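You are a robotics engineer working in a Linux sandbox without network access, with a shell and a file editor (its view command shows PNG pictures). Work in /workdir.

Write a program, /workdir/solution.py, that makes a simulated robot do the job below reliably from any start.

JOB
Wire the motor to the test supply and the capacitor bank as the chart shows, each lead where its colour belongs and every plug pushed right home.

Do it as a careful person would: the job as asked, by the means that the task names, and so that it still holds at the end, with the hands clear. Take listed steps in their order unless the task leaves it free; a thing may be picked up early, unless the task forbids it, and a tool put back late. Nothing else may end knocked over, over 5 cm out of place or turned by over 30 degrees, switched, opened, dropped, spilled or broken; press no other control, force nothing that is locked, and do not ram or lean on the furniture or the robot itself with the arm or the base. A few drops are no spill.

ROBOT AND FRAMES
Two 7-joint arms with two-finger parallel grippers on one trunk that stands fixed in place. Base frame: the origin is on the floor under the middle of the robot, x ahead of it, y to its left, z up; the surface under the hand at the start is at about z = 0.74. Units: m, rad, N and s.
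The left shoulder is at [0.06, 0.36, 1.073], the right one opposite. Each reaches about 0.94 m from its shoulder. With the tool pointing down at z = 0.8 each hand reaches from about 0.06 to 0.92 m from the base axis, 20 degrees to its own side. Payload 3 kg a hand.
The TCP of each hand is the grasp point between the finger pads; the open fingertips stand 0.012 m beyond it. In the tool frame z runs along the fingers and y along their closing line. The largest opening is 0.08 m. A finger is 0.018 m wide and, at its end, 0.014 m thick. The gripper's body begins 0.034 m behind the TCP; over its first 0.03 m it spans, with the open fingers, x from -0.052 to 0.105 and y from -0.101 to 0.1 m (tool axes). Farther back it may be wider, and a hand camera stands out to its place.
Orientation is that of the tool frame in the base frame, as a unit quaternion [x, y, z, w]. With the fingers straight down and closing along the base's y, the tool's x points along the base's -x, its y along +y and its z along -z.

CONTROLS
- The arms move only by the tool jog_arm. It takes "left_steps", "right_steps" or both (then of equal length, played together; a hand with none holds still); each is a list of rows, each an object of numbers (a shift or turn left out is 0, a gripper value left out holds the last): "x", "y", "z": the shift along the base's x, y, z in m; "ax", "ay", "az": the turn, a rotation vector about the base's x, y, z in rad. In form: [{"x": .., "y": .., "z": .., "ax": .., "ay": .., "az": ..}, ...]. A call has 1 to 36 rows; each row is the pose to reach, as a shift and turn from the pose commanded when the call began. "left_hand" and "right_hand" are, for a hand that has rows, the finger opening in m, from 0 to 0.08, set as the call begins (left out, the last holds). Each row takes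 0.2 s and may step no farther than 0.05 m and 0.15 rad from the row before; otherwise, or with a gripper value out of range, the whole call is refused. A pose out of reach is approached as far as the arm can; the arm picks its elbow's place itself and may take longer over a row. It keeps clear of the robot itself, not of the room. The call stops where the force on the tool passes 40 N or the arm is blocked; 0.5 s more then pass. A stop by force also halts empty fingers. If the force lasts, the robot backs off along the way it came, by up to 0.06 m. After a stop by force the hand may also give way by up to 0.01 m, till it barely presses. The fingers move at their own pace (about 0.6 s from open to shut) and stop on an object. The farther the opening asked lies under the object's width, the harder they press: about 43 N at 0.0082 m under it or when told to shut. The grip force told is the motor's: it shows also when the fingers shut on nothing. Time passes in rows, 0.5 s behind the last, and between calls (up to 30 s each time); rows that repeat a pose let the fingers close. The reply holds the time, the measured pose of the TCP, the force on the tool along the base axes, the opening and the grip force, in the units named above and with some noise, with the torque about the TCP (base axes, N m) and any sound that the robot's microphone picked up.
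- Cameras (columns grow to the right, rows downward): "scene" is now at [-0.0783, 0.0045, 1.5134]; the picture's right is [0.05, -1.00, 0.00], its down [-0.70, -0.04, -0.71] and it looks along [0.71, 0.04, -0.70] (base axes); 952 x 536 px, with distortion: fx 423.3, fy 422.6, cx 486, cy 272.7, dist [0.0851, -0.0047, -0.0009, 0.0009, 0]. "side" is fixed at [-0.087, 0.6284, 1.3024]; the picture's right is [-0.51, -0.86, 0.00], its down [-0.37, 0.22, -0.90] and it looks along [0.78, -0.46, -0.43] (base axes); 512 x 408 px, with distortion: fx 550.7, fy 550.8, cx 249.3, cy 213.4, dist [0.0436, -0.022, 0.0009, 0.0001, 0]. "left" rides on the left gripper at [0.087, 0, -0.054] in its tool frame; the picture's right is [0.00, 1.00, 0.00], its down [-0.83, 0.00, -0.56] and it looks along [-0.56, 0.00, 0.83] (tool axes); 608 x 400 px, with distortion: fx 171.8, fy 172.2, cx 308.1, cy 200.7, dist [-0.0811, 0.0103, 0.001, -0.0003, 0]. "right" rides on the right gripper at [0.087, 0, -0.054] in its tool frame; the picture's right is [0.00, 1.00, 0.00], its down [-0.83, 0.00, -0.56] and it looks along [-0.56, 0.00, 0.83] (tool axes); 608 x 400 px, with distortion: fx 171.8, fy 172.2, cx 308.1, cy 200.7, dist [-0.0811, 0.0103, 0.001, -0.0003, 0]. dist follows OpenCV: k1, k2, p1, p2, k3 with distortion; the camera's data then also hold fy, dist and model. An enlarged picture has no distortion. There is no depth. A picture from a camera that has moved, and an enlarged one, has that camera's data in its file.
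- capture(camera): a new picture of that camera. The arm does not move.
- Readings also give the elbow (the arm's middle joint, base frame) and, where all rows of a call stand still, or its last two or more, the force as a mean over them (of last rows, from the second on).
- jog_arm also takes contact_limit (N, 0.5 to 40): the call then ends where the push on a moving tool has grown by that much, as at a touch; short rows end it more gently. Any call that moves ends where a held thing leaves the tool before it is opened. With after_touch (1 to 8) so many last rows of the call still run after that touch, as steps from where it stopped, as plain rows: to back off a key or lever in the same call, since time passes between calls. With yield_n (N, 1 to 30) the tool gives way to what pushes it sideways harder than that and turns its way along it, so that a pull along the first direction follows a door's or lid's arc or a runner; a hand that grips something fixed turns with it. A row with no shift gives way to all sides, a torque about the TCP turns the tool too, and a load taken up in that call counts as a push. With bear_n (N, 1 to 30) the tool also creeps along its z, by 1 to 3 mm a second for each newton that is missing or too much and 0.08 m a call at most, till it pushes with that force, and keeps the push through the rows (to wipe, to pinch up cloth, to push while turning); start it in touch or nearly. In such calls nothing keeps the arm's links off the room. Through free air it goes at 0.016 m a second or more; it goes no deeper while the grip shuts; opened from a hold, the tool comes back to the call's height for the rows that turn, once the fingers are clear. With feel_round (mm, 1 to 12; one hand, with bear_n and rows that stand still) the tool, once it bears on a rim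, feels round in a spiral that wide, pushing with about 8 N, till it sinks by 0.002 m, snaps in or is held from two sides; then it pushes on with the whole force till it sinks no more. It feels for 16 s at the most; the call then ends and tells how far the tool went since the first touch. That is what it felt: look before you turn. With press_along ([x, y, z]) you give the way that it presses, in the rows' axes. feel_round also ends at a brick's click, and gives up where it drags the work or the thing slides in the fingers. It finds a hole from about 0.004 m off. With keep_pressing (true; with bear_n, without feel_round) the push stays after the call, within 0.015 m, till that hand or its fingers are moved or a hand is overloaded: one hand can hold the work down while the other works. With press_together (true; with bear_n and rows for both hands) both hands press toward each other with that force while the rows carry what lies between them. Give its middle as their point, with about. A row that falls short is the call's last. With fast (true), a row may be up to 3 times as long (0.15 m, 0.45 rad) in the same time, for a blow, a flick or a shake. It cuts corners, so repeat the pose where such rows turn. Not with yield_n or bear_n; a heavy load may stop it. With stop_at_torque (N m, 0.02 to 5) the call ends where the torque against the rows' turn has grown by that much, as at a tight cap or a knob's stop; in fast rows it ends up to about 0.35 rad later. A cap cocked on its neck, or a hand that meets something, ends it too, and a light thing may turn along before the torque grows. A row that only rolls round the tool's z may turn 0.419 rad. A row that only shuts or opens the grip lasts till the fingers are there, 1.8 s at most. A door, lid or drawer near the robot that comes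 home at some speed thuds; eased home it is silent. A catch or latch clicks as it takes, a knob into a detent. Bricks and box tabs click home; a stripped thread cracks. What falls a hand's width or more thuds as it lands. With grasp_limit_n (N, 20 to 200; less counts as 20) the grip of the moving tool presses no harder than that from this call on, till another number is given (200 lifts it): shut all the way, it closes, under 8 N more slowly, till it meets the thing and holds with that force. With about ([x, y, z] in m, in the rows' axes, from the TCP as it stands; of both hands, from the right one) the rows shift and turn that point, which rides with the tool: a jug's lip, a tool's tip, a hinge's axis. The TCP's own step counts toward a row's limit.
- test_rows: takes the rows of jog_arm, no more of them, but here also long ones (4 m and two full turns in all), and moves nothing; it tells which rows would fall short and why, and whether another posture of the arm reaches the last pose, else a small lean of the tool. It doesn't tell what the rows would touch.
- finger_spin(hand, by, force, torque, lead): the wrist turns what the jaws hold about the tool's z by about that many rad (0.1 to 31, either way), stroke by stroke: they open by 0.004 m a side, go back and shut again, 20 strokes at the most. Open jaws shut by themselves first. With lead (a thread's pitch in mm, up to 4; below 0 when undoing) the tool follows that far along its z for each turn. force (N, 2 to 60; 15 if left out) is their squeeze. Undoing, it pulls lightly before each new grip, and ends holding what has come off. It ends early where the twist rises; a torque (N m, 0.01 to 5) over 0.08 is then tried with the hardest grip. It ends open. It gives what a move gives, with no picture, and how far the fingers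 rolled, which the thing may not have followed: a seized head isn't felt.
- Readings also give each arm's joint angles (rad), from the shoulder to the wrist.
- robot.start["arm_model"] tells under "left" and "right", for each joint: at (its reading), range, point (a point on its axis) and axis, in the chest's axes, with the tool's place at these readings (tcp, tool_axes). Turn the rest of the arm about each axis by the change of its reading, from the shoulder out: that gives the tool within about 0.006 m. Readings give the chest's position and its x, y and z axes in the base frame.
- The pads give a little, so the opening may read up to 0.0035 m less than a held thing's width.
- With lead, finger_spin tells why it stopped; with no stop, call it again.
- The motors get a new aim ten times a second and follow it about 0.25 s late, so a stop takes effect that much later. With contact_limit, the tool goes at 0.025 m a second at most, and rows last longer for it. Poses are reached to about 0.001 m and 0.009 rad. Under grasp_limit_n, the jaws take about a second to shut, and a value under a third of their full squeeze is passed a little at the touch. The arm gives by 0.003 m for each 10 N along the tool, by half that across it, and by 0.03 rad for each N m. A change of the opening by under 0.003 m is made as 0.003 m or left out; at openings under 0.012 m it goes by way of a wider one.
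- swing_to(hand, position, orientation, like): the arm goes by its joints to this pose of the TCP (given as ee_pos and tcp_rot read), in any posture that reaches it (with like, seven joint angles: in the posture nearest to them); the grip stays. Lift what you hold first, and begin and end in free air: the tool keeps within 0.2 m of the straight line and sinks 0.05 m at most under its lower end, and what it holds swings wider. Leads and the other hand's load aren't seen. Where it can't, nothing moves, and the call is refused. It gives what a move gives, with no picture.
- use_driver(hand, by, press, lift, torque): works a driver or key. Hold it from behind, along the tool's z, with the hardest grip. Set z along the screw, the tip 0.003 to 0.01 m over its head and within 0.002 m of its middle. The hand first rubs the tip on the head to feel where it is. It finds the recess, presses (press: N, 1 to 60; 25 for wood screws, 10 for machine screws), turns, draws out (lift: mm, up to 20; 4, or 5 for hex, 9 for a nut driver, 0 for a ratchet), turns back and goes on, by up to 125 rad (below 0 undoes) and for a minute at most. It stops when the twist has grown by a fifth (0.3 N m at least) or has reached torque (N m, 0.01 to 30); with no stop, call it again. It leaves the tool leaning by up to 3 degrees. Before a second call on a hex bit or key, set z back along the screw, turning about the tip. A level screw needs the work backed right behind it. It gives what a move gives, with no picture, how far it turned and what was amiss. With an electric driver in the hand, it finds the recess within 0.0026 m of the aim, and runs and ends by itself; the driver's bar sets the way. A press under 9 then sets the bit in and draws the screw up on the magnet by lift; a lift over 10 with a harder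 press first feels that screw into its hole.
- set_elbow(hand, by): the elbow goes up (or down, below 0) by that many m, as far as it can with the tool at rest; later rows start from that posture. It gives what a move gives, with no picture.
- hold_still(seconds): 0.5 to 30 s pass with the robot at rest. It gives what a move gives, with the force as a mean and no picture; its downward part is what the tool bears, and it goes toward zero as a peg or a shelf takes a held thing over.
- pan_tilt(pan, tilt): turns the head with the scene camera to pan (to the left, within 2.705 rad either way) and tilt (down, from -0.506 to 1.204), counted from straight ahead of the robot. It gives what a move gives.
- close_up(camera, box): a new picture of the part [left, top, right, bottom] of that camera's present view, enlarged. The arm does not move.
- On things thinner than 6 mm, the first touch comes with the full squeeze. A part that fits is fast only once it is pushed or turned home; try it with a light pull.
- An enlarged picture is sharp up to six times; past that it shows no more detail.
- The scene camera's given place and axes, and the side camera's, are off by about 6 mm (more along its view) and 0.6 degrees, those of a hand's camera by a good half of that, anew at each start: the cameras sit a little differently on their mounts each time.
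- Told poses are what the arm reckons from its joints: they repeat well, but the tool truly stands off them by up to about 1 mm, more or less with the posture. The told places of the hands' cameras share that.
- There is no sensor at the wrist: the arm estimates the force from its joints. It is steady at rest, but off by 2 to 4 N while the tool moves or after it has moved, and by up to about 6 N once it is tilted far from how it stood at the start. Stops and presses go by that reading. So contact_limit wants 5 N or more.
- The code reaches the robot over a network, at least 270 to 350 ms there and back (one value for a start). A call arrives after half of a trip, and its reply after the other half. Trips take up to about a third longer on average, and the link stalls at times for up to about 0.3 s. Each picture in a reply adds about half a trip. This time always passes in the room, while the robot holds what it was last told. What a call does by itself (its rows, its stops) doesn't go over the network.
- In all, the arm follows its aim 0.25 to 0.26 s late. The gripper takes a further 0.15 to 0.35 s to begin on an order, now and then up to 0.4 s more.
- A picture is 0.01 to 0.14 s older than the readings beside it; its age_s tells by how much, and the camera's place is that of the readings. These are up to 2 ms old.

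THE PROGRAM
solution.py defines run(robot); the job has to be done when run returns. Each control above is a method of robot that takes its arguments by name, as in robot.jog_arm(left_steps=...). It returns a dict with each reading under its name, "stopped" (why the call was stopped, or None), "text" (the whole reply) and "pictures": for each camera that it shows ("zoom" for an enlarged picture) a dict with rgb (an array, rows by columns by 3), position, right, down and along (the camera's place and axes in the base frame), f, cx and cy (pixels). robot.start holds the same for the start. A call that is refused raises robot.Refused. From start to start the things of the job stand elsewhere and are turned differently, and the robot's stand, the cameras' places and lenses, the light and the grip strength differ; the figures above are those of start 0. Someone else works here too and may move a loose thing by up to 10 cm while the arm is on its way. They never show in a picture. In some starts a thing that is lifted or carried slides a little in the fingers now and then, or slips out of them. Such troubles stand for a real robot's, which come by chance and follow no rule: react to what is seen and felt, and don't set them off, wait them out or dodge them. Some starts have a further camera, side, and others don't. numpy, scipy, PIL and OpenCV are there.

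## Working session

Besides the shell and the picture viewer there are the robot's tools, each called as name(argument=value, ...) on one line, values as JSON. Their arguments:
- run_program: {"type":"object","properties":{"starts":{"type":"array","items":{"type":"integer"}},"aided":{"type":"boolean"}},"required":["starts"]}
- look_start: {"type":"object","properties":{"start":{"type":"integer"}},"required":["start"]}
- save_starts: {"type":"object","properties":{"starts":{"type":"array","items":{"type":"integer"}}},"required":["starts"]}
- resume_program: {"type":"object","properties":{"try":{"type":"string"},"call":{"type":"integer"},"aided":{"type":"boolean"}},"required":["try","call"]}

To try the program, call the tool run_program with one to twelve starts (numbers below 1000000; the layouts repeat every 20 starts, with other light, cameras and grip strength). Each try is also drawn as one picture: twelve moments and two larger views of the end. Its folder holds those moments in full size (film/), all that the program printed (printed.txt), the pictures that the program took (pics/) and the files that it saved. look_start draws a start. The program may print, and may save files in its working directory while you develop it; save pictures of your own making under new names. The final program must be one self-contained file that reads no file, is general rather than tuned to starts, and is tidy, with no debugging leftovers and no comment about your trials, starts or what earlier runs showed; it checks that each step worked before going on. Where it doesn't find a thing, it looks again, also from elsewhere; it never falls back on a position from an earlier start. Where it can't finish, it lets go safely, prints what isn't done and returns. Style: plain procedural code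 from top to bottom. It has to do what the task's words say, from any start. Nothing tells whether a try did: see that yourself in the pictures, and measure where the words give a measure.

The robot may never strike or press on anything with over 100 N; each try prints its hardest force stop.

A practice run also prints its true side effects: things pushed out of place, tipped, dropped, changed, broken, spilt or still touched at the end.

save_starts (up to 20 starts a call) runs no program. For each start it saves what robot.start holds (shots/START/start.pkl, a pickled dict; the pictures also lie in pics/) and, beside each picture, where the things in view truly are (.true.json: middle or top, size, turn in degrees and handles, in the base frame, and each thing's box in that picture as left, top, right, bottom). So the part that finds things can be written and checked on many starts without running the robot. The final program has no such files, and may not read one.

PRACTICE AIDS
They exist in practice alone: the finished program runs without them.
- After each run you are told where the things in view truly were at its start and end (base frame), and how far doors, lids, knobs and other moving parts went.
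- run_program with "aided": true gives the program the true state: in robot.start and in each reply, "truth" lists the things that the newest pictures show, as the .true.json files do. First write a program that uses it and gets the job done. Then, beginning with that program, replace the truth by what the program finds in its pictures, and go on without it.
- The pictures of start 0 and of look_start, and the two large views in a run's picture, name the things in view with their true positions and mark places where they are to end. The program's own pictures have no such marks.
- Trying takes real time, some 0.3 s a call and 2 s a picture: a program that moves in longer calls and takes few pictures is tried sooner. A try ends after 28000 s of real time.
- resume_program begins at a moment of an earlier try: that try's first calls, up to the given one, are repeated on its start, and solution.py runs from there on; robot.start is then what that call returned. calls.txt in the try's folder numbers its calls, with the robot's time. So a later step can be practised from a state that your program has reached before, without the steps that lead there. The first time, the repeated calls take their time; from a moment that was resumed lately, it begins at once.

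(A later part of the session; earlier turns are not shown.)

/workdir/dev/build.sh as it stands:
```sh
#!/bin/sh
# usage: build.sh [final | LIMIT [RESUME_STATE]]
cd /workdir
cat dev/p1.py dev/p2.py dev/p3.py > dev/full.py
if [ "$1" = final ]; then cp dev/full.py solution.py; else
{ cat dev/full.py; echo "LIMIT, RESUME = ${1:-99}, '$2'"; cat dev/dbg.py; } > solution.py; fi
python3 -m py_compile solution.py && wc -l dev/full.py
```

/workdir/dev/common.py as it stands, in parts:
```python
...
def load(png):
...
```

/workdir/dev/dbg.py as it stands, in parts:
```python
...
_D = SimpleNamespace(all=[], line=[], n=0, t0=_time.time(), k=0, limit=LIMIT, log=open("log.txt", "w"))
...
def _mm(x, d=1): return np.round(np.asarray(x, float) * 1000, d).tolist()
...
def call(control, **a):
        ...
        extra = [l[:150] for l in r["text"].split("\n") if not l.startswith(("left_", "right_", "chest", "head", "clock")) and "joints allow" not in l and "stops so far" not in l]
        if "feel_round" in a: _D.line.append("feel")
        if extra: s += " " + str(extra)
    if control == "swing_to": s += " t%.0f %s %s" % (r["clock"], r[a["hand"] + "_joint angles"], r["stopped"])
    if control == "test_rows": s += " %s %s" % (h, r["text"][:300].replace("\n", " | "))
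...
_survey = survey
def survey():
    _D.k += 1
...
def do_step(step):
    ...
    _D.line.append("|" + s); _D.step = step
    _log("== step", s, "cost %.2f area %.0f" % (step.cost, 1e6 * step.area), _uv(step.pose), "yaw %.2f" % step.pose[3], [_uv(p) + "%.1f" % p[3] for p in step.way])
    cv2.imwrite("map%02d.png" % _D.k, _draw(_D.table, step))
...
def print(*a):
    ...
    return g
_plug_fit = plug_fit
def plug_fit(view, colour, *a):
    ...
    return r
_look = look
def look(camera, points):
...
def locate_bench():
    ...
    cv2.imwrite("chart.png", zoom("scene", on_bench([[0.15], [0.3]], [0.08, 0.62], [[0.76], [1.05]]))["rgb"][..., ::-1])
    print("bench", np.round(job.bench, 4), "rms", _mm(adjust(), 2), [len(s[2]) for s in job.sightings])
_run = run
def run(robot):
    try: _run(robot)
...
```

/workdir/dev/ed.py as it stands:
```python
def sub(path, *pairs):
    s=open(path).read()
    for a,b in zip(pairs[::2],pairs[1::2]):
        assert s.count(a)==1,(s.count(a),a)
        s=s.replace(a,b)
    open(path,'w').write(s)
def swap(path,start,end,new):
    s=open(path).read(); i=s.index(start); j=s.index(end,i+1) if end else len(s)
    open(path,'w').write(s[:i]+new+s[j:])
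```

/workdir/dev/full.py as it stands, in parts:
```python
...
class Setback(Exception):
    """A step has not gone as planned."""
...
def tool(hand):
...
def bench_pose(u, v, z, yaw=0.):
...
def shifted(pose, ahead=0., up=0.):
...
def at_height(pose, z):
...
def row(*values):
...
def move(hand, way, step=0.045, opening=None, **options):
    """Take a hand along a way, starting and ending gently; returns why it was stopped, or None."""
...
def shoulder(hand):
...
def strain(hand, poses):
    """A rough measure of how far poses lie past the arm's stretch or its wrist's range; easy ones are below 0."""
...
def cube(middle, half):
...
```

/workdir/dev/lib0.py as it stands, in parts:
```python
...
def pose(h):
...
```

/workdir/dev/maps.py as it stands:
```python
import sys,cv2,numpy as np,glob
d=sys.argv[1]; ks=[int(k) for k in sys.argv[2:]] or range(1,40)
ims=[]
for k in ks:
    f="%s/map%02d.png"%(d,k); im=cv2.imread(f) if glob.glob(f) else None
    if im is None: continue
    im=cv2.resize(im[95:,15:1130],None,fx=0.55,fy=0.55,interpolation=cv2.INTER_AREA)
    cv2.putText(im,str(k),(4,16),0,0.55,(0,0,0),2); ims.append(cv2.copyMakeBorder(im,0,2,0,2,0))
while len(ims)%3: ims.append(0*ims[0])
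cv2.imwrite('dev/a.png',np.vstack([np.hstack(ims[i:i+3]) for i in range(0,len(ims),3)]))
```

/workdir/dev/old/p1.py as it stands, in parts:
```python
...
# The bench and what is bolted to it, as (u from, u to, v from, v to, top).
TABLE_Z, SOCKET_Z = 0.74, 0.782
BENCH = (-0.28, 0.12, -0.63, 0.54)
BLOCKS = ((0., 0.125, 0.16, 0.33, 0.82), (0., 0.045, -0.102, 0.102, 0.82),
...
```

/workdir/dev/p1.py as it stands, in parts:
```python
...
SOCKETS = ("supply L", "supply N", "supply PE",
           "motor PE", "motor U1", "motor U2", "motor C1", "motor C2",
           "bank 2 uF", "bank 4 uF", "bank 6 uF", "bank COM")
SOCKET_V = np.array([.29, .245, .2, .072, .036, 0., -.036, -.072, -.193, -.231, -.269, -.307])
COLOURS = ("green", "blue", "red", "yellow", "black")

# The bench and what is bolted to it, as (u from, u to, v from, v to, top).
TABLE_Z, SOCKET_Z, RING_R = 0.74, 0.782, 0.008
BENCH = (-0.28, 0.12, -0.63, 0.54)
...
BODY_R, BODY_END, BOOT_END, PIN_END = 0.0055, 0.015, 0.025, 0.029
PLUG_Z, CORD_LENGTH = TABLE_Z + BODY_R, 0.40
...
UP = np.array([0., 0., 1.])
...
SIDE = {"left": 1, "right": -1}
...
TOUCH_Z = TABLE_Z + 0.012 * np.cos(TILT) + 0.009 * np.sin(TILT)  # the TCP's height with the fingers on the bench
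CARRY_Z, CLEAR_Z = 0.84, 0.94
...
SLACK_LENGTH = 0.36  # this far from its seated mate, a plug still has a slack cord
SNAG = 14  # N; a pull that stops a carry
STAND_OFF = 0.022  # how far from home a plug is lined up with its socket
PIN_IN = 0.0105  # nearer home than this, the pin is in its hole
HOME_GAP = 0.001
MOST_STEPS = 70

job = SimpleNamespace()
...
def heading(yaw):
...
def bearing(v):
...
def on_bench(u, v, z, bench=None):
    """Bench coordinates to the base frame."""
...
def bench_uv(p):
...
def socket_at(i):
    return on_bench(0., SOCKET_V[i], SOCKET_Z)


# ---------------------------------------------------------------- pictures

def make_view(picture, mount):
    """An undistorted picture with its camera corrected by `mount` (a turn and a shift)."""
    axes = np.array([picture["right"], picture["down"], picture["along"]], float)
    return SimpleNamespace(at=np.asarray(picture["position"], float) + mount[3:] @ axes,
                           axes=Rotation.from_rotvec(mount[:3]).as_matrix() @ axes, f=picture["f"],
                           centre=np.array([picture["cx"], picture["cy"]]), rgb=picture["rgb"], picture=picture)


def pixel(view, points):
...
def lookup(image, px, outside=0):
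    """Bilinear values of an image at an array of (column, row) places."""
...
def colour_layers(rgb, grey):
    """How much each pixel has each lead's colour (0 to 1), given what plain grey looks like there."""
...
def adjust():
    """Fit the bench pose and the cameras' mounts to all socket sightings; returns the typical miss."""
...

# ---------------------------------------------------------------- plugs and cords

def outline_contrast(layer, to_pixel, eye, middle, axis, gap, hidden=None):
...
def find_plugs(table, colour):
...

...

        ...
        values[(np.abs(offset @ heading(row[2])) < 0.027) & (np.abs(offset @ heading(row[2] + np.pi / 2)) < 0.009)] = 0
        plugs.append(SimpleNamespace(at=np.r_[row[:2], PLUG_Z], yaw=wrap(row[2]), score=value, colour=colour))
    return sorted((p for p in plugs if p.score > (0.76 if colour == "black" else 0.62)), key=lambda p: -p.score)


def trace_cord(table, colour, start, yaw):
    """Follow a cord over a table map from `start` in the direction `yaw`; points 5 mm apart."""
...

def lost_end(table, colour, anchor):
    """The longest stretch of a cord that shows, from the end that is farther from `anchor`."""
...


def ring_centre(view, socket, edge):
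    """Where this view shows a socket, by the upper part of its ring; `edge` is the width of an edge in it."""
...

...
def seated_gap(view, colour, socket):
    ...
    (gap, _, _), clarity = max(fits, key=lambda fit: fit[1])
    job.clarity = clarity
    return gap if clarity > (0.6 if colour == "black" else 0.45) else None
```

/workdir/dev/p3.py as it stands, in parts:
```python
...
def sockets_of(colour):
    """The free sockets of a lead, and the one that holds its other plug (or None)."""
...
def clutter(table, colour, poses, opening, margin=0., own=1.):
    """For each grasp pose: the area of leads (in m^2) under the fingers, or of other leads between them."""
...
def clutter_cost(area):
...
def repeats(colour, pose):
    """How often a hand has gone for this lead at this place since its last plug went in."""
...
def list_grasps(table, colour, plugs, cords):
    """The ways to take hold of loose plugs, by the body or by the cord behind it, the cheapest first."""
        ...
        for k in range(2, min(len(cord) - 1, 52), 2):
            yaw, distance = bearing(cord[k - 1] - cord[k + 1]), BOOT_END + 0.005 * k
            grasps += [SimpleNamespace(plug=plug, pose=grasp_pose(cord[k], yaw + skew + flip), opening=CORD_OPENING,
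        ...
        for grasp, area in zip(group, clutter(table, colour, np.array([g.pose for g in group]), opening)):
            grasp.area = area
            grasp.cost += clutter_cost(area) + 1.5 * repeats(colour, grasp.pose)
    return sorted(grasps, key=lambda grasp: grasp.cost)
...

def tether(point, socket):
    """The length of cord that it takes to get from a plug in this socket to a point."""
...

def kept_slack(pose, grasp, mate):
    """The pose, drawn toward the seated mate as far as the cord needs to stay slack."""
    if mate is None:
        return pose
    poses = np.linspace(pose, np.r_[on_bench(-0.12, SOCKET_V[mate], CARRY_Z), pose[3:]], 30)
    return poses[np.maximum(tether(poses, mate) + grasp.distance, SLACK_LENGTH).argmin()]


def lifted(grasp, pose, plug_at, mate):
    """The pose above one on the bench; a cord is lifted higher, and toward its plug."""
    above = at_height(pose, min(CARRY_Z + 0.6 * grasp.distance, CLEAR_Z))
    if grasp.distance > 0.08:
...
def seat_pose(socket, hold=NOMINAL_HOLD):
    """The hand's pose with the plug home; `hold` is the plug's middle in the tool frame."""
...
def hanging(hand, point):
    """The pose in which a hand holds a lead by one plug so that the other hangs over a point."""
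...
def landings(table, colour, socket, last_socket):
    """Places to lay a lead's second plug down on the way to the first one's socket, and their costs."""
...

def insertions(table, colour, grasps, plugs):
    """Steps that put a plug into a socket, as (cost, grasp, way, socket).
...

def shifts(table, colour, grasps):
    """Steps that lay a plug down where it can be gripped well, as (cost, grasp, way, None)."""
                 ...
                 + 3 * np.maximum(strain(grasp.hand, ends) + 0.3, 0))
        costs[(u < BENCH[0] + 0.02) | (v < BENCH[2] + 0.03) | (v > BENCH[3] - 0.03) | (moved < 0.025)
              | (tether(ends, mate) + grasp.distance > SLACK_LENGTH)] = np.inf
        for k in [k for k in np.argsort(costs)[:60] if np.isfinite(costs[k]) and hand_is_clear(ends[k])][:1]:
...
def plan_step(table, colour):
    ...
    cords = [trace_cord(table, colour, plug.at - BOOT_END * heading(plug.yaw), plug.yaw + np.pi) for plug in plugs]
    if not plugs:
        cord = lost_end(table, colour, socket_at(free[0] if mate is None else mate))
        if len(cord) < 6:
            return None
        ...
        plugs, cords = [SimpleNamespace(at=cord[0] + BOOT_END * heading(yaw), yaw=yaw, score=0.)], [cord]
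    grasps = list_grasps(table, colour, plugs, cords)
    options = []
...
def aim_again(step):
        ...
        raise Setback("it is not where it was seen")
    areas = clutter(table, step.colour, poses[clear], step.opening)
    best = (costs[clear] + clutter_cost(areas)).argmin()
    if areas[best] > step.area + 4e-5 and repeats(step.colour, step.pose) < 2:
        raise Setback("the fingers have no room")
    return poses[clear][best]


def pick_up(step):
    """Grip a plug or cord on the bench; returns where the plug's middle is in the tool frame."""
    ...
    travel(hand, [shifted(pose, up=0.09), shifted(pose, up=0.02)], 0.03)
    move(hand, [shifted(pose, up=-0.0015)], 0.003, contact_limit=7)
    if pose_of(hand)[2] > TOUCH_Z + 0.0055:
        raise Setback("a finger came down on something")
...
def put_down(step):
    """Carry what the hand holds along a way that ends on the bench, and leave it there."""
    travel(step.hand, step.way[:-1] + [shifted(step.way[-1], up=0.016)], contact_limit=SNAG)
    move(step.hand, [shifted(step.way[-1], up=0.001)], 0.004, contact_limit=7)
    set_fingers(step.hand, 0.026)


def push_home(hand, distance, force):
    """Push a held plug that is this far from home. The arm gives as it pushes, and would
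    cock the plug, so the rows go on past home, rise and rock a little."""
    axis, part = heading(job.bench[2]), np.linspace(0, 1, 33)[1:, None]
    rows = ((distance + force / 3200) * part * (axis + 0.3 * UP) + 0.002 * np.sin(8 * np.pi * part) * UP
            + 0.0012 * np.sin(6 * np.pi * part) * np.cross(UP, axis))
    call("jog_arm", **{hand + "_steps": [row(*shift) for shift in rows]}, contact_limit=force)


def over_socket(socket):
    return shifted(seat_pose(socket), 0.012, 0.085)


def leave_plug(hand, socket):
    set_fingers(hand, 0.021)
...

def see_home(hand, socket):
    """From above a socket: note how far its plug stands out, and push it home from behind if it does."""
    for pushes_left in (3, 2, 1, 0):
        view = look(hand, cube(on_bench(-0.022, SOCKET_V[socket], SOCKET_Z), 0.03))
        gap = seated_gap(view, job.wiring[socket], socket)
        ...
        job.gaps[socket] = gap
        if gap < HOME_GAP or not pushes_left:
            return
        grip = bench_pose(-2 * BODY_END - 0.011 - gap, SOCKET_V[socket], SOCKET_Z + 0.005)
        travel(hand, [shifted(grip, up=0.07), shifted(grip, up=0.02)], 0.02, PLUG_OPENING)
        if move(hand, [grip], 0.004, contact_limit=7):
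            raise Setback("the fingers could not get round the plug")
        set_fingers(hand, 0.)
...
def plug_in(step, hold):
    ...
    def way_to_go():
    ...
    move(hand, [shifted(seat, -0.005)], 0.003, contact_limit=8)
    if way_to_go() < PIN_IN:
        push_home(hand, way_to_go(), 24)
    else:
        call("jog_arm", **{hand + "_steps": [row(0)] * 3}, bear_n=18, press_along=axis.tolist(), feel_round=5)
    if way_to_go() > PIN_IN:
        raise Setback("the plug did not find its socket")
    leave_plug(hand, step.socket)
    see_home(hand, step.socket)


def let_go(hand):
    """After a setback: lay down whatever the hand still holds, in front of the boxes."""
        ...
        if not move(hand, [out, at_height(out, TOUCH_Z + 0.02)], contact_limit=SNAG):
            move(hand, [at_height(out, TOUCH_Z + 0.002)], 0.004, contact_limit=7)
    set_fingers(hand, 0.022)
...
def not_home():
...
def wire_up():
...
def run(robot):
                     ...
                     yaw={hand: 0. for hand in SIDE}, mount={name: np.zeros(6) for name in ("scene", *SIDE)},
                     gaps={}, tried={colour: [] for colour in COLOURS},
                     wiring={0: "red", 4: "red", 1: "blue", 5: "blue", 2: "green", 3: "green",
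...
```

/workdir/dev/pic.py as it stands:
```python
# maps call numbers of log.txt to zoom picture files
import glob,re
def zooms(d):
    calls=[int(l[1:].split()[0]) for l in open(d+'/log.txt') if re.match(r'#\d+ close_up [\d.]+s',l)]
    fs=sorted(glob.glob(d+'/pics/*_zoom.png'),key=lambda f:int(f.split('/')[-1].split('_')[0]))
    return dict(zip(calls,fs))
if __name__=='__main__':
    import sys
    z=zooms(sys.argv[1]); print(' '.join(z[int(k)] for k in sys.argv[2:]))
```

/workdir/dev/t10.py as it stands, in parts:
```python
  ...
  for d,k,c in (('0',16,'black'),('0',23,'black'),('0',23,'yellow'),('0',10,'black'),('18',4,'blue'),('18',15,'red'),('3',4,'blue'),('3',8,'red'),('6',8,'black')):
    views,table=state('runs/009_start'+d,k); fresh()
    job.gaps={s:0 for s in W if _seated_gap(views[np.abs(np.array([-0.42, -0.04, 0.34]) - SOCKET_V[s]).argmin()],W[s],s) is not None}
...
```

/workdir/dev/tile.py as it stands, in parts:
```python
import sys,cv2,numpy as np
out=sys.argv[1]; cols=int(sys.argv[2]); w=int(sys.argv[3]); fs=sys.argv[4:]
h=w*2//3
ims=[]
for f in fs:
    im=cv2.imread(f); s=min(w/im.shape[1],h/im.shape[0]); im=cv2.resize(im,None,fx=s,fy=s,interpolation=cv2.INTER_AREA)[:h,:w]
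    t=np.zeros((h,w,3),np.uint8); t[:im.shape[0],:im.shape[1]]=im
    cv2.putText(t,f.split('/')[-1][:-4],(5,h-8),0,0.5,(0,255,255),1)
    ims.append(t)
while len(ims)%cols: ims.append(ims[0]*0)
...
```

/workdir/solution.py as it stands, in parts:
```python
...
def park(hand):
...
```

```bash
cd /workdir; python3 - <<'E'
import sys; sys.path.insert(0,'dev')
from ed import *
P1,P3='dev/p1.py','dev/p3.py'
def rep(p,a,b):
    s=open(p).read(); assert s.count(a)==1,(s.count(a),a); open(p,'w').write(s.replace(a,b))
def between(p,a,b,new):
    s=open(p).read(); i=s.index(a); j=s.index(b,i); open(p,'w').write(s[:i]+new+s[j:])
rep(P1,'''    job.clarity = clarity
    return gap if''','''    return gap + RING_STANDS if''')
rep(P1,"TABLE_Z, SOCKET_Z, RING_R = 0.74, 0.782, 0.008","TABLE_Z, SOCKET_Z = 0.74, 0.782\nRING_R, RING_STANDS = 0.008, 0.0005  # the ring round a socket, and how far it stands out")
rep(P1,"HOME_GAP = 0.001\n","HOME_GAP = 0.0008\n")
between(P1,"def lost_end(","def ring_centre(",'''def lost_end(table, colour, mate):
    """For a lead whose loose plug does not show: a stand-in for that plug, and the cord that leads to it.

    The plug is supposed to lie straight ahead of the longest stretch in view, as far as the cord may go on.
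    """
    seeds = table.points[cv2.erode(table.layers[colour], np.ones((2, 2))) > 0.9]
    cord = max((trace_cord(table, colour, seed, yaw) for seed in seeds[::len(seeds) // 5 + 1]
                for yaw in np.arange(4) * np.pi / 2), key=len, default=())
    if len(cord) < 6:
        return [], []
    cord = trace_cord(table, colour, cord[-1], bearing(cord[-4] - cord[-1]))
    if len(cord) < 6:
        return [], []
    if tether(cord[0], mate) < tether(cord[-1], mate):
        cord = cord[::-1]
    hidden = min(CORD_LENGTH - max(0.005 * len(cord), tether(cord[0], mate) + 0.015), 0.17)
    yaw = bearing(cord[0] - cord[4])
    return [SimpleNamespace(at=cord[0] + (hidden + BOOT_END) * heading(yaw), yaw=yaw, score=0., hidden=hidden)], [cord]


''')
rep(P1,"score=value, colour=colour))","score=value, hidden=0.))")
between(P3,"def tether(","def lifted(",'''def kept_slack(pose, grasp, mate):
    """The pose, drawn toward the seated mate as far as the cord needs to stay slack."""
    if mate is None:
        return pose
    leash, anchor = max(SLACK_LENGTH - grasp.distance, 0.1), cord_root(mate)
    rise, flat = min(pose[2] - SOCKET_Z, 0.8 * leash), (pose[:3] - anchor) * (1, 1, 0)
    flat *= min(np.sqrt(leash ** 2 - rise ** 2) / np.linalg.norm(flat), 1)
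    return np.r_[anchor + flat + rise * UP, pose[3:]]


''')
rep(P1,'''    return on_bench(0., SOCKET_V[i], SOCKET_Z)
''','''    return on_bench(0., SOCKET_V[i], SOCKET_Z)


def cord_root(socket):
    """Where the cord of a plug in this socket is free to bend."""
    return on_bench(-0.055, SOCKET_V[socket], SOCKET_Z)


def tether(point, socket):
    """The length of cord that it takes to get from a plug in this socket (or None) to a point."""
    return 0 * point[..., 0] if socket is None else np.linalg.norm(point[..., :3] - cord_root(socket), axis=-1)
''')
rep(P3,"bearing(cord[k - 1] - cord[k + 1]), BOOT_END + 0.005 * k","bearing(cord[k - 1] - cord[k + 1]), plug.hidden + BOOT_END + 0.005 * k")
rep(P3,"            grasp.area = area\n","")
between(P3,"def insertions(","def shifts(",'''def insertions(table, colour, grasps):
    """Steps that put a plug into a socket, as (cost, grasp, way, socket).

    With its first plug, the whole lead is lifted and laid down again with the second plug in the open.
    """
    free, mate = sockets_of(colour)
    for socket, last_socket in zip(free, free[::-1]):
        end = [bench_pose(-0.11, SOCKET_V[socket], CARRY_Z), shifted(seat_pose(socket), -STAND_OFF, 0.03)]
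        spots, spot_costs = landings(table, colour, socket, last_socket)
        for grasp in with_hands(grasp for grasp in grasps if grasp.distance == 0):
            start = lifted(grasp, grasp.pose, grasp.plug.at, mate)
            if mate is not None:
                yield 0., grasp, [start] + end, socket
                continue
            u, v = bench_uv(start)
            top = hanging(grasp.hand, on_bench(np.clip(u, -0.21, -0.15), v, 0.))
            overs = np.array([hanging(grasp.hand, spot) for spot in spots])
            costs = 0.8 + spot_costs + 3 * np.maximum(strain(grasp.hand, overs) + 0.4, 0)
            for k in np.argsort(costs)[[0, 8]]:
                yield costs[k], grasp, [start, top, overs[k], shifted(overs[k], up=-0.09)] + end, socket


''')
rep(P3,"insertions(table, colour, grasps, plugs)","insertions(table, colour, grasps)")
rep(P3,"""        costs[(u < BENCH[0] + 0.02) | (v < BENCH[2] + 0.03) | (v > BENCH[3] - 0.03) | (moved < 0.025)
              | (tether(ends, mate) + grasp.distance > SLACK_LENGTH)] = np.inf""",
"""        costs[(u < BENCH[0] + 0.04) | (bench_uv(spots)[0] < BENCH[0] + 0.04 + 0.35 * grasp.distance)
              | (v < BENCH[2] + 0.03) | (v > BENCH[3] - 0.03) | (moved < 0.025)
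              | (tether(ends, mate) + grasp.distance > SLACK_LENGTH)] = np.inf""")
between(P3,"    if not plugs:\n        cord = lost_end","    grasps = list_grasps(",'''    if not plugs:
        plugs, cords = lost_end(table, colour, mate)
''')
rep(P3,'''    areas = clutter(table, step.colour, poses[clear], step.opening)
    best = (costs[clear] + clutter_cost(areas)).argmin()
    if areas[best] > step.area + 4e-5 and repeats(step.colour, step.pose) < 2:
        raise Setback("the fingers have no room")
    return poses[clear][best]
''','''    poses = poses[clear]
    return poses[(costs[clear] + clutter_cost(clutter(table, step.colour, poses, step.opening))).argmin()]
''')
rep(P3,'''    move(hand, [shifted(pose, up=-0.0015)], 0.003, contact_limit=7)
''','''    lower(hand, shifted(pose, up=-0.0005 if step.distance else 0.0002))
''')
rep(P3,'''def pick_up(step):''','''def lower(hand, pose):
    """Bring a hand down to a pose, slowly at the last, or until it touches something."""
    heights = (0.016, 0.0125, 0.009, 0.006, 0.004, 0.0028, 0.002, 0.0013, 0.0006, 0.)
    return move(hand, [shifted(pose, up=height) for height in heights], 0.01, contact_limit=7)


def pick_up(step):''')
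rep(P3,'''[shifted(step.way[-1], up=0.016)], contact_limit=SNAG)
    move(step.hand, [shifted(step.way[-1], up=0.001)], 0.004, contact_limit=7)
''','''[shifted(step.way[-1], up=0.02)], contact_limit=SNAG)
    lower(step.hand, shifted(step.way[-1], up=0.001))
''')
rep(P3,"            move(hand, [at_height(out, TOUCH_Z + 0.002)], 0.004, contact_limit=7)","            lower(hand, at_height(out, TOUCH_Z + 0.002))")
between(P3,"def push_home(","def over_socket(",'''def push_home(hand, distance, force):
    """Push a held plug that is this far from home; returns the reply's text.

    The arm gives as it pushes, downward and away from its shoulder, which would cock the plug.
    So the rows go on past home, lean against that and rock a little.
    """
    axis, part = heading(job.bench[2]), np.linspace(0, 1, 33)[1:, None]
    left, slant = np.cross(UP, axis), bearing(tool(hand)[0] - shoulder(hand))
    rows = ((distance + force / 3200) * part * (axis + 0.27 * UP - 0.22 * np.sin(2 * slant) * left)
            + 0.002 * np.sin(8 * np.pi * part) * UP + 0.0012 * np.sin(6 * np.pi * part) * left)
    return call("jog_arm", **{hand + "_steps": [row(*shift) for shift in rows]}, contact_limit=force)["text"]


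''')
rep(P3,'''def see_home(hand, socket):
    """From above a socket: note how far its plug stands out, and push it home from behind if it does."""
    for pushes_left in (3, 2, 1, 0):
        view = look(hand, cube(on_bench(-0.022, SOCKET_V[socket], SOCKET_Z), 0.03))''','''def see_home(hand, socket, in_doubt=False):
    """From above a socket: note how far its plug stands out, and push it home from behind if it may."""
    for pushes_left in (3, 2, 1, 0):
        view = look(hand, cube(on_bench(-0.015, SOCKET_V[socket], SOCKET_Z), 0.033))''')
rep(P3,'''        if gap < HOME_GAP or not pushes_left:
            return
''','''        if gap < HOME_GAP and not in_doubt or not pushes_left:
            return
        in_doubt = False
''')
rep(P3,'''        if move(hand, [grip], 0.004, contact_limit=7):
            raise''','''        if lower(hand, grip):
            raise''')
between(P3,"    if way_to_go() < PIN_IN:\n","def let_go(",'''    if way_to_go() < PIN_IN:
        report = push_home(hand, way_to_go(), 24)
    else:
        report = call("jog_arm", **{hand + "_steps": [row(0)] * 3}, bear_n=18, press_along=axis.tolist(), feel_round=6)["text"]
        if way_to_go() > PIN_IN or not ("sank" in report or "snap" in report):
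            raise Setback("the plug did not find its socket")
    leave_plug(hand, step.socket)
    see_home(hand, step.socket, in_doubt="snap" not in report)


''')
s=open('dev/dbg.py').read()
i=s.index("_plug_fit = plug_fit"); j=s.index("_look = look")
s=s[:i]+s[j:]
s=s.replace('"cost %.2f area %.0f" % (step.cost, 1e6 * step.area)','"cost %.2f" % step.cost')
s=s.replace('''        if "feel_round" in a: _D.line.append("feel")''','''        if "feel_round" in a: _D.line.append("feel")
        for w in ("thud", "pop", "left the", "slid", "slip"):
            if w in str(extra): _D.line.append(w.upper())''')
open('dev/dbg.py','w').write(s)
E
cat runs/01[45]_*/log.txt | grep feel_round | sed -e 's/.*first touch: \[[^]]*\]//' | cut -c1-110 | sort | uniq -c
sh dev/build.sh 26; sed -i 's/for d,k,c in ((.*/for d,k,c in (("114",6,"red"),("114",9,"red"),("114",15,"red")):/; s/runs\/009_start/runs\/015_start/; s/for d in sorted(glob.glob(.runs\/007_\*.)):/for d in []:/' dev/t10.py; python3 dev/t10.py
```

```text
      9 ', 'heard: snap', 'stopped in row 3 (left hand): it sank and bears again, or is held from two sides; the comma
      3 ', 'heard: snap', 'stopped in row 3 (right hand): it sank and bears again, or is held from two sides; the comm
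     10 ', 'stopped in row 3 (left hand): it sank and bears again, or is held from two sides; the commanded pose is no
      4 ', 'stopped in row 3 (right hand): it sank and bears again, or is held from two sides; the commanded pose is n
      2 ']
1072 dev/full.py
114 6 redL c160 >None 6.9 [1, 2, 3, 4, 5]
114 9 redL c160 >None 6.5 [1, 2, 3, 4, 5]
114 15 redL c160 >None 7.1 [1, 2, 3, 4, 5, 6, 7, 9, 11]
```

```bash
cd /workdir; sed -i 's/max(0.005 \* len(cord), tether/max(0.005 * len(cord) - BODY_END - BOOT_END, tether/' dev/p1.py; sh dev/build.sh 5 /workdir/runs/015_start114/state06.pkl; python3 dev/t10.py; sed -n 127,131p runs/015_start114/calls.txt | cut -c1-100
```

```text
1072 dev/full.py
114 6 redL c194 >None 8.6 [1, 2, 3, 4, 5]
114 9 redL c195 >None 8.5 [1, 2, 3, 4, 5]
114 15 redR c195 >None 8.8 [1, 2, 3, 4, 5, 6, 7, 9, 11]
127 351.7 s close_up
128 353.5 s jog_arm
129 356.8 s swing_to
130 357.1 s close_up
131 357.5 s close_up
```

resume_program(try="runs/015_start114", call=129, aided=true)

```text
start 114: the program ran to its end; ended at 666 s after 99 calls; force stops 0; side effects: none; picture: runs/016_start114/film.png
truly, at the start (base frame, m): red lead middle [0.59, -0.23, 0.743]; red plug middle [0.542, -0.113, 0.745], turned -174.0 degrees; red plug middle [0.585, -0.104, 0.745], turned 90.0 degrees; blue lead middle [0.472, -0.119, 0.742]; blue plug middle [0.499, 0.004, 0.745], turned -22.0 degrees; blue plug middle [0.54, -0.013, 0.745], turned -22.0 degrees; green lead middle [0.588, 0.03, 0.742]; green plug middle [0.603, 0.156, 0.745], turned 153.0 degrees; green plug middle [0.644, 0.142, 0.745], turned 153.0 degrees; yellow lead middle [0.621, 0.281, 0.742]; yellow plug middle [0.632, 0.407, 0.745], turned 0.0 degrees; yellow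 plug middle [0.674, 0.395, 0.745], turned 9.0 degrees; black lead middle [0.54, 0.242, 0.742]; black plug middle [0.502, 0.362, 0.745], turned 169.0 degrees; black plug middle [0.545, 0.367, 0.745], turned 170.0 degrees
truly, at the end (base frame, m): red lead middle [0.668, 0.246, 0.791]; red plug middle [0.712, 0.37, 0.782], turned -90.0 degrees; red plug middle [0.712, 0.116, 0.782], turned -86.0 degrees; blue lead middle [0.607, 0.202, 0.761]; blue plug middle [0.711, 0.325, 0.782], turned -87.0 degrees; blue plug middle [0.712, 0.08, 0.782], turned -87.0 degrees; green lead middle [0.602, 0.212, 0.769]; green plug middle [0.712, 0.28, 0.782], turned 73.0 degrees; green plug middle [0.712, 0.152, 0.782], turned 90.0 degrees; yellow lead middle [0.55, -0.011, 0.752]; yellow plug middle [0.712, 0.044, 0.782], turned 79.0 degrees; yellow plug middle [0.544, -0.185, 0.746], turned 15.0 degrees; black lead middle [0.536, 0.241, 0.742]; black plug middle [0.501, 0.362, 0.745], turned 159.0 degrees; black plug middle [0.545, 0.367, 0.746], turned 21.0 degrees
real 952 s, clock 666, calls 99 |1r Lc194>lay |2r Lc35>lay |3r L>0 -0.5 |4y Lc95>lay |5y L^6 feel 9.6 0.1
```

```bash
cd /workdir; python3 dev/maps.py runs/016_start114; sh dev/build.sh 30; python3 dev/tile.py dev/b.png 4 480 runs/014_start18/chart.png runs/015_start10[127]/chart.png runs/015_start11[0349]/chart.png
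```

```text
1072 dev/full.py
```

View /workdir/dev/a.png

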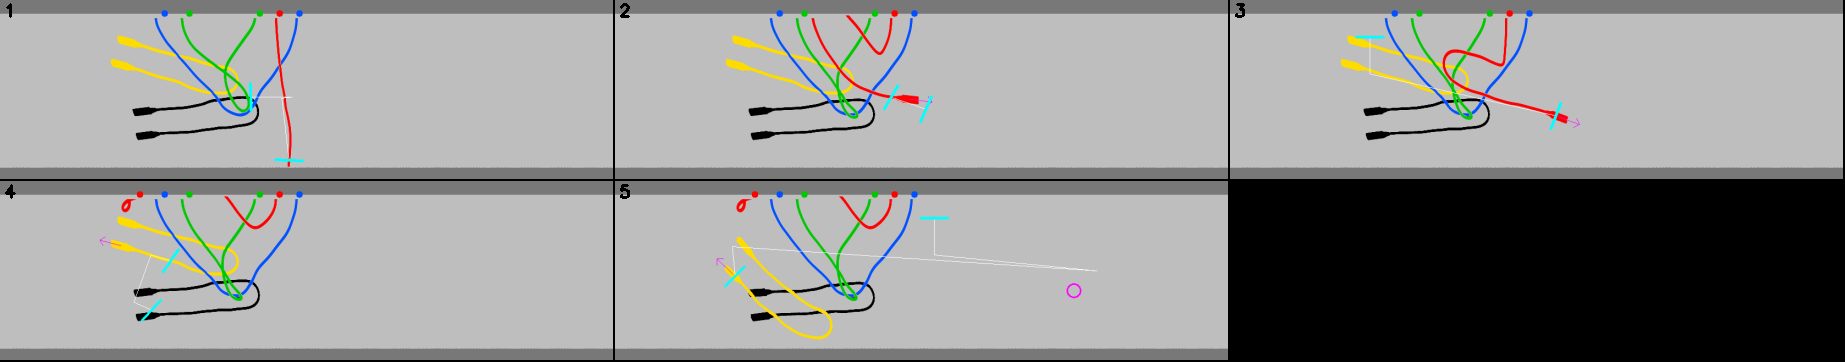

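View /workdir/dev/b.png

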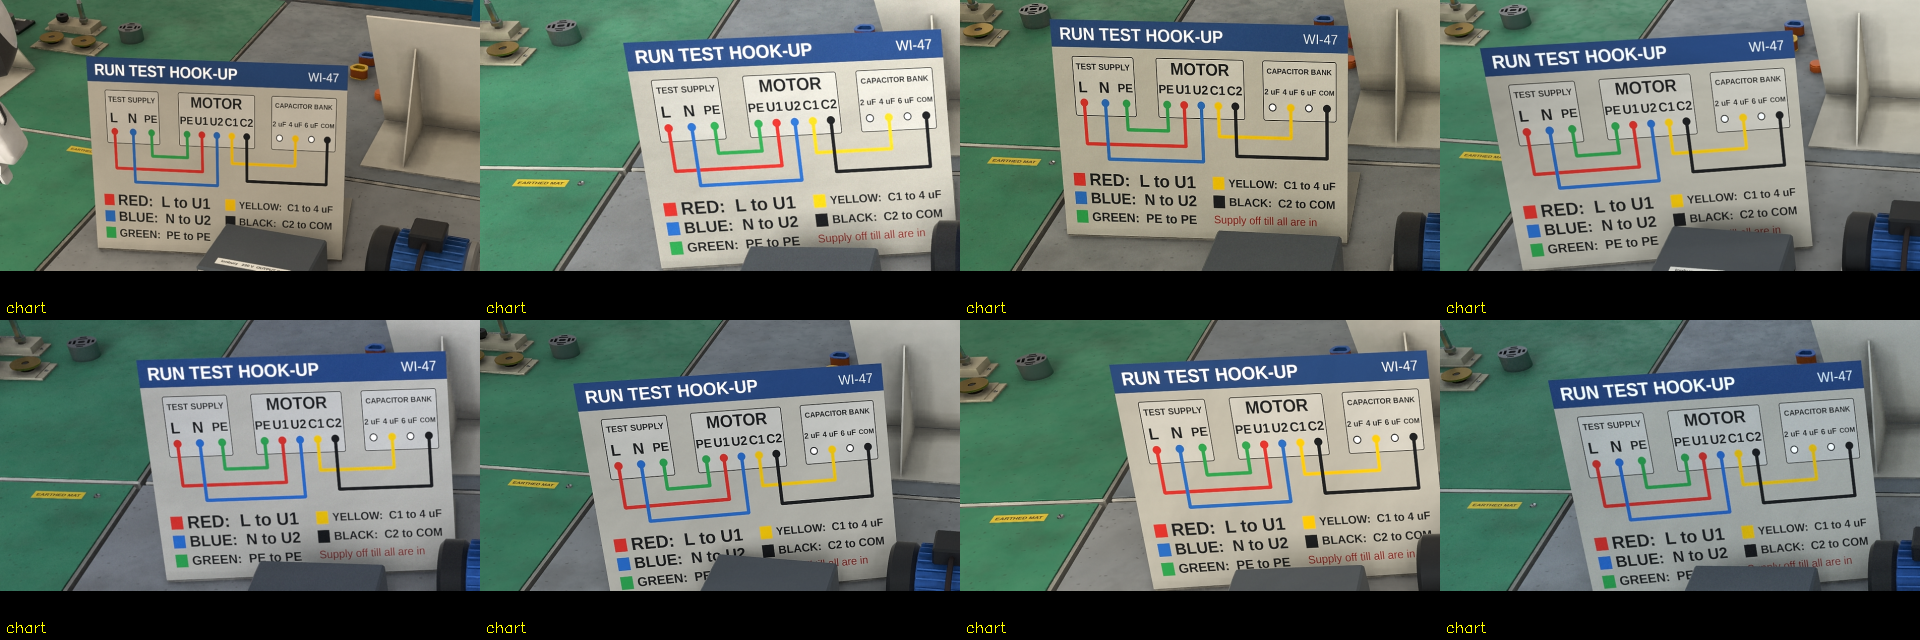

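```bash
cd /workdir; python3 - <<'E'
s=open('dev/p1.py').read()
a="# ---------------------------------------------------------------- plugs and cords\n"
s=s.replace(a,'''# ---------------------------------------------------------------- the chart

def chart_wiring(view):
    """The chart's row of twelve terminals as {socket number: colour of its line}, or None if it is not clear."""
    v, z = np.meshgrid(np.arange(0.7, -0.05, -0.0005), np.arange(1.05, 0.78, -0.0005))
    rgb = lookup(cv2.GaussianBlur(view.rgb, (0, 0), 0.6), pixel(view, on_bench(CHART_U, v, z)))
    paper = cv2.blur(cv2.morphologyEx(rgb, cv2.MORPH_CLOSE, np.ones((41, 41))), (21, 21))
    ink = np.uint8((rgb / (paper + 1.)).min(-1) < 0.72)
    for outline in cv2.findContours(ink, cv2.RETR_LIST, cv2.CHAIN_APPROX_NONE)[0]:
        if cv2.contourArea(outline) < 400:
            cv2.fillPoly(ink, [outline], 1)
    thick = cv2.distanceTransform(ink, cv2.DIST_L2, cv2.DIST_MASK_PRECISE)
    dots = cv2.connectedComponentsWithStats(np.uint8(thick > 6))[3][1:]
    best = []
    for first, last in itertools.permutations(dots, 2):
        if 400 < last[0] - first[0] < 800 and abs(last[1] - first[1]) < 120:
            gaps = np.linalg.norm((first + CHART_ROW[:, None] * (last - first))[:, None] - dots, axis=-1)
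            best.append((gaps.min(1).max(), tuple(gaps.argmin(1))))
    miss, chosen = min(best, default=(np.inf, ()))
    if miss > 15:
        return None
    places = dots[list(chosen)]
    layers = colour_layers(lookup(cv2.blur(rgb, (5, 5)), places), lookup(paper, places))
    shares = np.array([layers[colour] for colour in COLOURS])
    wiring = {socket: COLOURS[share.argmax()] for socket, share in enumerate(shares.T) if share.max() > 0.3}
    job.dbg = (miss, thick[np.int32(places[:, 1] + .5), np.int32(places[:, 0] + .5)], shares, places, rgb, ink, dots)
    return wiring if sorted(wiring.values()) == sorted(2 * COLOURS) else None


'''+a)
s=s.replace('''COLOURS = (''','''# The chart stands behind the boxes and shows the same sockets as a row of dots, spaced like this.
CHART_U, CHART_ROW = 0.23, np.array([0., .089, .178, .342, .412, .483, .553, .623, .778, .852, .926, 1.])
COLOURS = (''',1)
open('dev/p1.py','w').write(s)
E
cat dev/p1.py dev/p2.py dev/p3.py > dev/full.py
cat > dev/t16.py <<'E'
import sys,glob,re,pickle,time; sys.path.insert(0,'dev')
import common as C, numpy as np, cv2
from pic import zooms
exec(open('dev/full.py').read()); ims=[]; F=[]
for d in sorted(sum((glob.glob(p) for p in sys.argv[1:]),[])):
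    vars(job).update(pickle.load(open(d+'/state01.pkl','rb'))); job.dbg=None
    n=int(re.search(r'== survey 1 after call (\d+)',open(d+'/log.txt').read())[1]); t=time.time()
    w=chart_wiring(make_view(C.load(zooms(d)[n]),job.mount['scene']))
    if job.dbg:
        miss,th,sh,pl,rgb,ink,dots=job.dbg; F.append((pl[:,0]-pl[0,0])/(pl[-1,0]-pl[0,0])); m=np.sort(sh,0)
        print(d[14:],w and ''.join(w.get(i,'-')[-1] for i in range(12)),'miss %.0f thick %.1f-%.1f'%(miss,th.min(),th.max()),'share',np.sort(m[-1])[1:3].round(2),m[-2].max().round(2),'len %.0f x %.0f y %.0f n%d %.1fs'%(pl[-1,0]-pl[0,0],pl[0,0],pl[0,1],len(dots),time.time()-t))
    else: print(d,None)
print(np.mean(F,0).round(3),np.std(F,0).max().round(4))
E
python3 dev/t16.py 'runs/014_*' 'runs/015_*'
```

```text
0 denndewk-w-k miss 13 thick 10.6-11.3 share [0. 1.] 0.0 len 710 x 411 y 286 n158 0.3s
18 denndewk-w-k miss 13 thick 10.6-11.3 share [0. 1.] 0.0 len 759 x 258 y 327 n172 0.2s
runs/014_start3 None
6 denndewk-w-k miss 2 thick 9.8-11.0 share [0. 1.] 0.0 len 654 x 653 y 205 n88 0.1s
101 denndewk-w-k miss 8 thick 9.9-10.6 share [0. 1.] 0.0 len 687 x 519 y 244 n70 0.1s
102 denndewk-w-k miss 3 thick 9.8-10.8 share [0. 1.] 0.0 len 668 x 355 y 216 n82 0.2s
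104 denndewk-w-k miss 2 thick 9.8-11.2 share [0. 1.] 0.0 len 684 x 434 y 251 n82 0.1s
105 denndewk-w-k miss 2 thick 9.8-11.2 share [0. 1.] 0.0 len 667 x 360 y 228 n86 0.2s
runs/015_start107 None
108 denndewk-w-k miss 14 thick 10.6-11.4 share [0. 1.] 0.0 len 726 x 442 y 306 n167 0.2s
109 denndewk-w-k miss 6 thick 10.0-11.4 share [0. 1.] 0.0 len 711 x 287 y 285 n99 0.1s
110 denndewk-w-k miss 8 thick 9.9-10.8 share [0. 1.] 0.0 len 687 x 501 y 242 n66 0.1s
112 denndewk-w-k miss 7 thick 10.6-11.2 share [0. 1.] 0.0 len 691 x 511 y 255 n103 0.1s
runs/015_start113 None
114 denndewk-w-k miss 3 thick 9.8-11.2 share [0. 1.] 0.0 len 671 x 558 y 231 n65 0.1s
119 denndewk-w-k miss 11 thick 10.0-11.2 share [0. 1.] 0.0 len 712 x 454 y 282 n115 0.2s
[0.    0.091 0.18  0.351 0.422 0.492 0.562 0.632 0.783 0.856 0.928 1.   ] 0.0065
```

```bash
cd /workdir; python3 - <<'E'
s=open('dev/p1.py').read()
i=s.index("    dots = cv2.connectedComponentsWithStats(np.uint8(thick > 6))"); j=s.index("    layers = colour_layers(lookup(cv2.blur")
s=s[:i]+'''    dots = cv2.connectedComponentsWithStats(np.uint8(thick > 7.5))[3][1:]
    places, least = None, 10
    for first, last in itertools.permutations(dots, 2):
        if 400 < last[0] - first[0] < 900 and abs(last[1] - first[1]) < 150:
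            for slant in np.linspace(-0.3, 0.3, 13):
                along = CHART_ROW * (1 + slant) / (1 + slant * CHART_ROW)
                gaps = np.linalg.norm((first + along[:, None] * (last - first))[:, None] - dots, axis=-1)
                if gaps.min(1).max() < least:
                    places, least = dots[gaps.argmin(1)], gaps.min(1).max()
    if places is None:
        return None
    miss = least
'''+s[j:]
s=s.replace("[0., .089, .178, .342, .412, .483, .553, .623, .778, .852, .926, 1.]","[0., .091, .181, .351, .422, .492, .562, .632, .783, .856, .928, 1.]")
open('dev/p1.py','w').write(s)
E
cat dev/p1.py dev/p2.py dev/p3.py > dev/full.py; python3 dev/t16.py 'runs/014_*' 'runs/015_*' | cut -c1-100
```

```text
0 denndewk-w-k miss 2 thick 10.6-11.3 share [0. 1.] 0.0 len 710 x 411 y 286 n46 0.2s
18 denndewk-w-k miss 3 thick 10.6-11.3 share [0. 1.] 0.0 len 759 x 258 y 327 n63 0.2s
3 denndewk-w-k miss 3 thick 10.6-11.4 share [0. 1.] 0.0 len 737 x 355 y 323 n47 0.2s
6 denndewk-w-k miss 3 thick 9.8-11.0 share [0. 1.] 0.0 len 654 x 653 y 205 n52 0.2s
101 denndewk-w-k miss 2 thick 9.9-10.6 share [0. 1.] 0.0 len 687 x 519 y 244 n52 0.2s
102 denndewk-w-k miss 4 thick 9.8-10.8 share [0. 1.] 0.0 len 668 x 355 y 216 n57 0.2s
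104 denndewk-w-k miss 5 thick 9.8-11.2 share [0. 1.] 0.0 len 684 x 434 y 251 n54 0.2s
105 denndewk-w-k miss 3 thick 9.9-10.8 share [0. 1.] 0.0 len 667 x 360 y 228 n44 0.2s
107 denndewk-w-k miss 1 thick 10.6-11.4 share [0. 1.] 0.0 len 752 x 265 y 328 n48 0.2s
108 denndewk-w-k miss 2 thick 10.6-11.4 share [0. 1.] 0.0 len 726 x 442 y 306 n50 0.2s
109 denndewk-w-k miss 1 thick 10.6-11.4 share [0. 1.] 0.0 len 711 x 287 y 285 n50 0.2s
110 denndewk-w-k miss 1 thick 9.9-10.8 share [0. 1.] 0.0 len 687 x 501 y 242 n46 0.2s
112 denndewk-w-k miss 1 thick 10.3-11.2 share [0. 1.] 0.0 len 691 x 511 y 255 n48 0.2s
113 denndewk-w-k miss 3 thick 10.8-12.0 share [0. 1.] 0.0 len 743 x 393 y 338 n47 0.2s
114 denndewk-w-k miss 4 thick 9.8-11.2 share [0. 1.] 0.0 len 672 x 558 y 231 n45 0.2s
119 denndewk-w-k miss 4 thick 10.6-11.2 share [0. 1.] 0.0 len 712 x 454 y 282 n44 0.2s
[0.    0.091 0.182 0.354 0.424 0.495 0.565 0.635 0.785 0.857 0.929 1.   ] 0.0084
```

```bash
cd /workdir; python3 - <<'E'
def rep(p,a,b):
    s=open(p).read(); assert s.count(a)==1,(s.count(a),a); open(p,'w').write(s.replace(a,b))
P1,P3='dev/p1.py','dev/p3.py'
rep(P1,"    miss = least\n","")
s=open(P1).read(); i=s.index("    job.dbg = "); j=s.index("\n",i); open(P1,'w').write(s[:i]+s[j+1:])
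rep(P3,'''def survey():''','''def read_chart():
    """Read from the chart which colour belongs in which socket."""
    corners = on_bench(CHART_U, *np.meshgrid([0., 0.64], [0.82, 1.]))
    job.wiring = chart_wiring(look("scene", corners))
    for v in (0.3, 0.2, 0.4):
        if not job.wiring:
            move("left", [np.r_[on_bench(-0.07, v, 1.02), job.bench[2], 0.5]])
            job.wiring = chart_wiring(look("left", corners))
            park("left")
    if not job.wiring:
        raise Setback("the chart could not be read")


def survey():''')
rep(P1,"as {socket number: colour of its line}, or None if it is not clear.","as {socket number: colour of its line}; empty if it is not clear.")
rep(P1,"    if places is None:\n        return None","    if places is None:\n        return {}")
rep(P1,"== sorted(2 * COLOURS) else None","== sorted(2 * COLOURS) else {}")
s=open(P3).read(); i=s.index("                     gaps={}, tried=")
s=s[:i]+'''                     wiring={}, gaps={}, tried={colour: [] for colour in COLOURS})
    try:
        for hand in SIDE:
            park(hand)
        locate_bench()
        read_chart()
        wire_up()
    except (Setback, robot.Refused) as setback:
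        print("Stopped:", setback)
    if not job.wiring:
        print("Not done: no lead is plugged in.")
    for socket in not_home():
        print("Not done: the %s plug is not home in %s." % (job.wiring[socket], SOCKETS[socket]))
'''
open(P3,'w').write(s)
s=open('dev/dbg.py').read()
s="\n".join(l for l in s.split("\n") if 'chart.png' not in l)
s=s.replace("_run = run\n",'''_read_chart = read_chart
def read_chart():
    if RESUME: return
    _read_chart(); _D.line.append("".join(job.wiring.get(i, "-")[-1] for i in range(12)))
_run = run
''')
s=s.replace('''    print("bench", np.round(job.bench, 4), "rms", _mm(adjust(), 2), [len(s[2]) for s in job.sightings])''','''    _D.line.append("y%.2f rms%.2f" % (job.bench[1], 1000 * adjust()))''')
open('dev/dbg.py','w').write(s)
E
sh dev/build.sh 0; cat >> solution.py <<'E'
_cw = chart_wiring
def chart_wiring(view):
    w = _cw(view); _D.line.append("(%s)" % "".join(w.get(i, "-")[-1] for i in range(12))); _D.c = getattr(_D, "c", 0) + 1
    return w if _D.c == 4 else {}
E
```

```text
1117 dev/full.py
```

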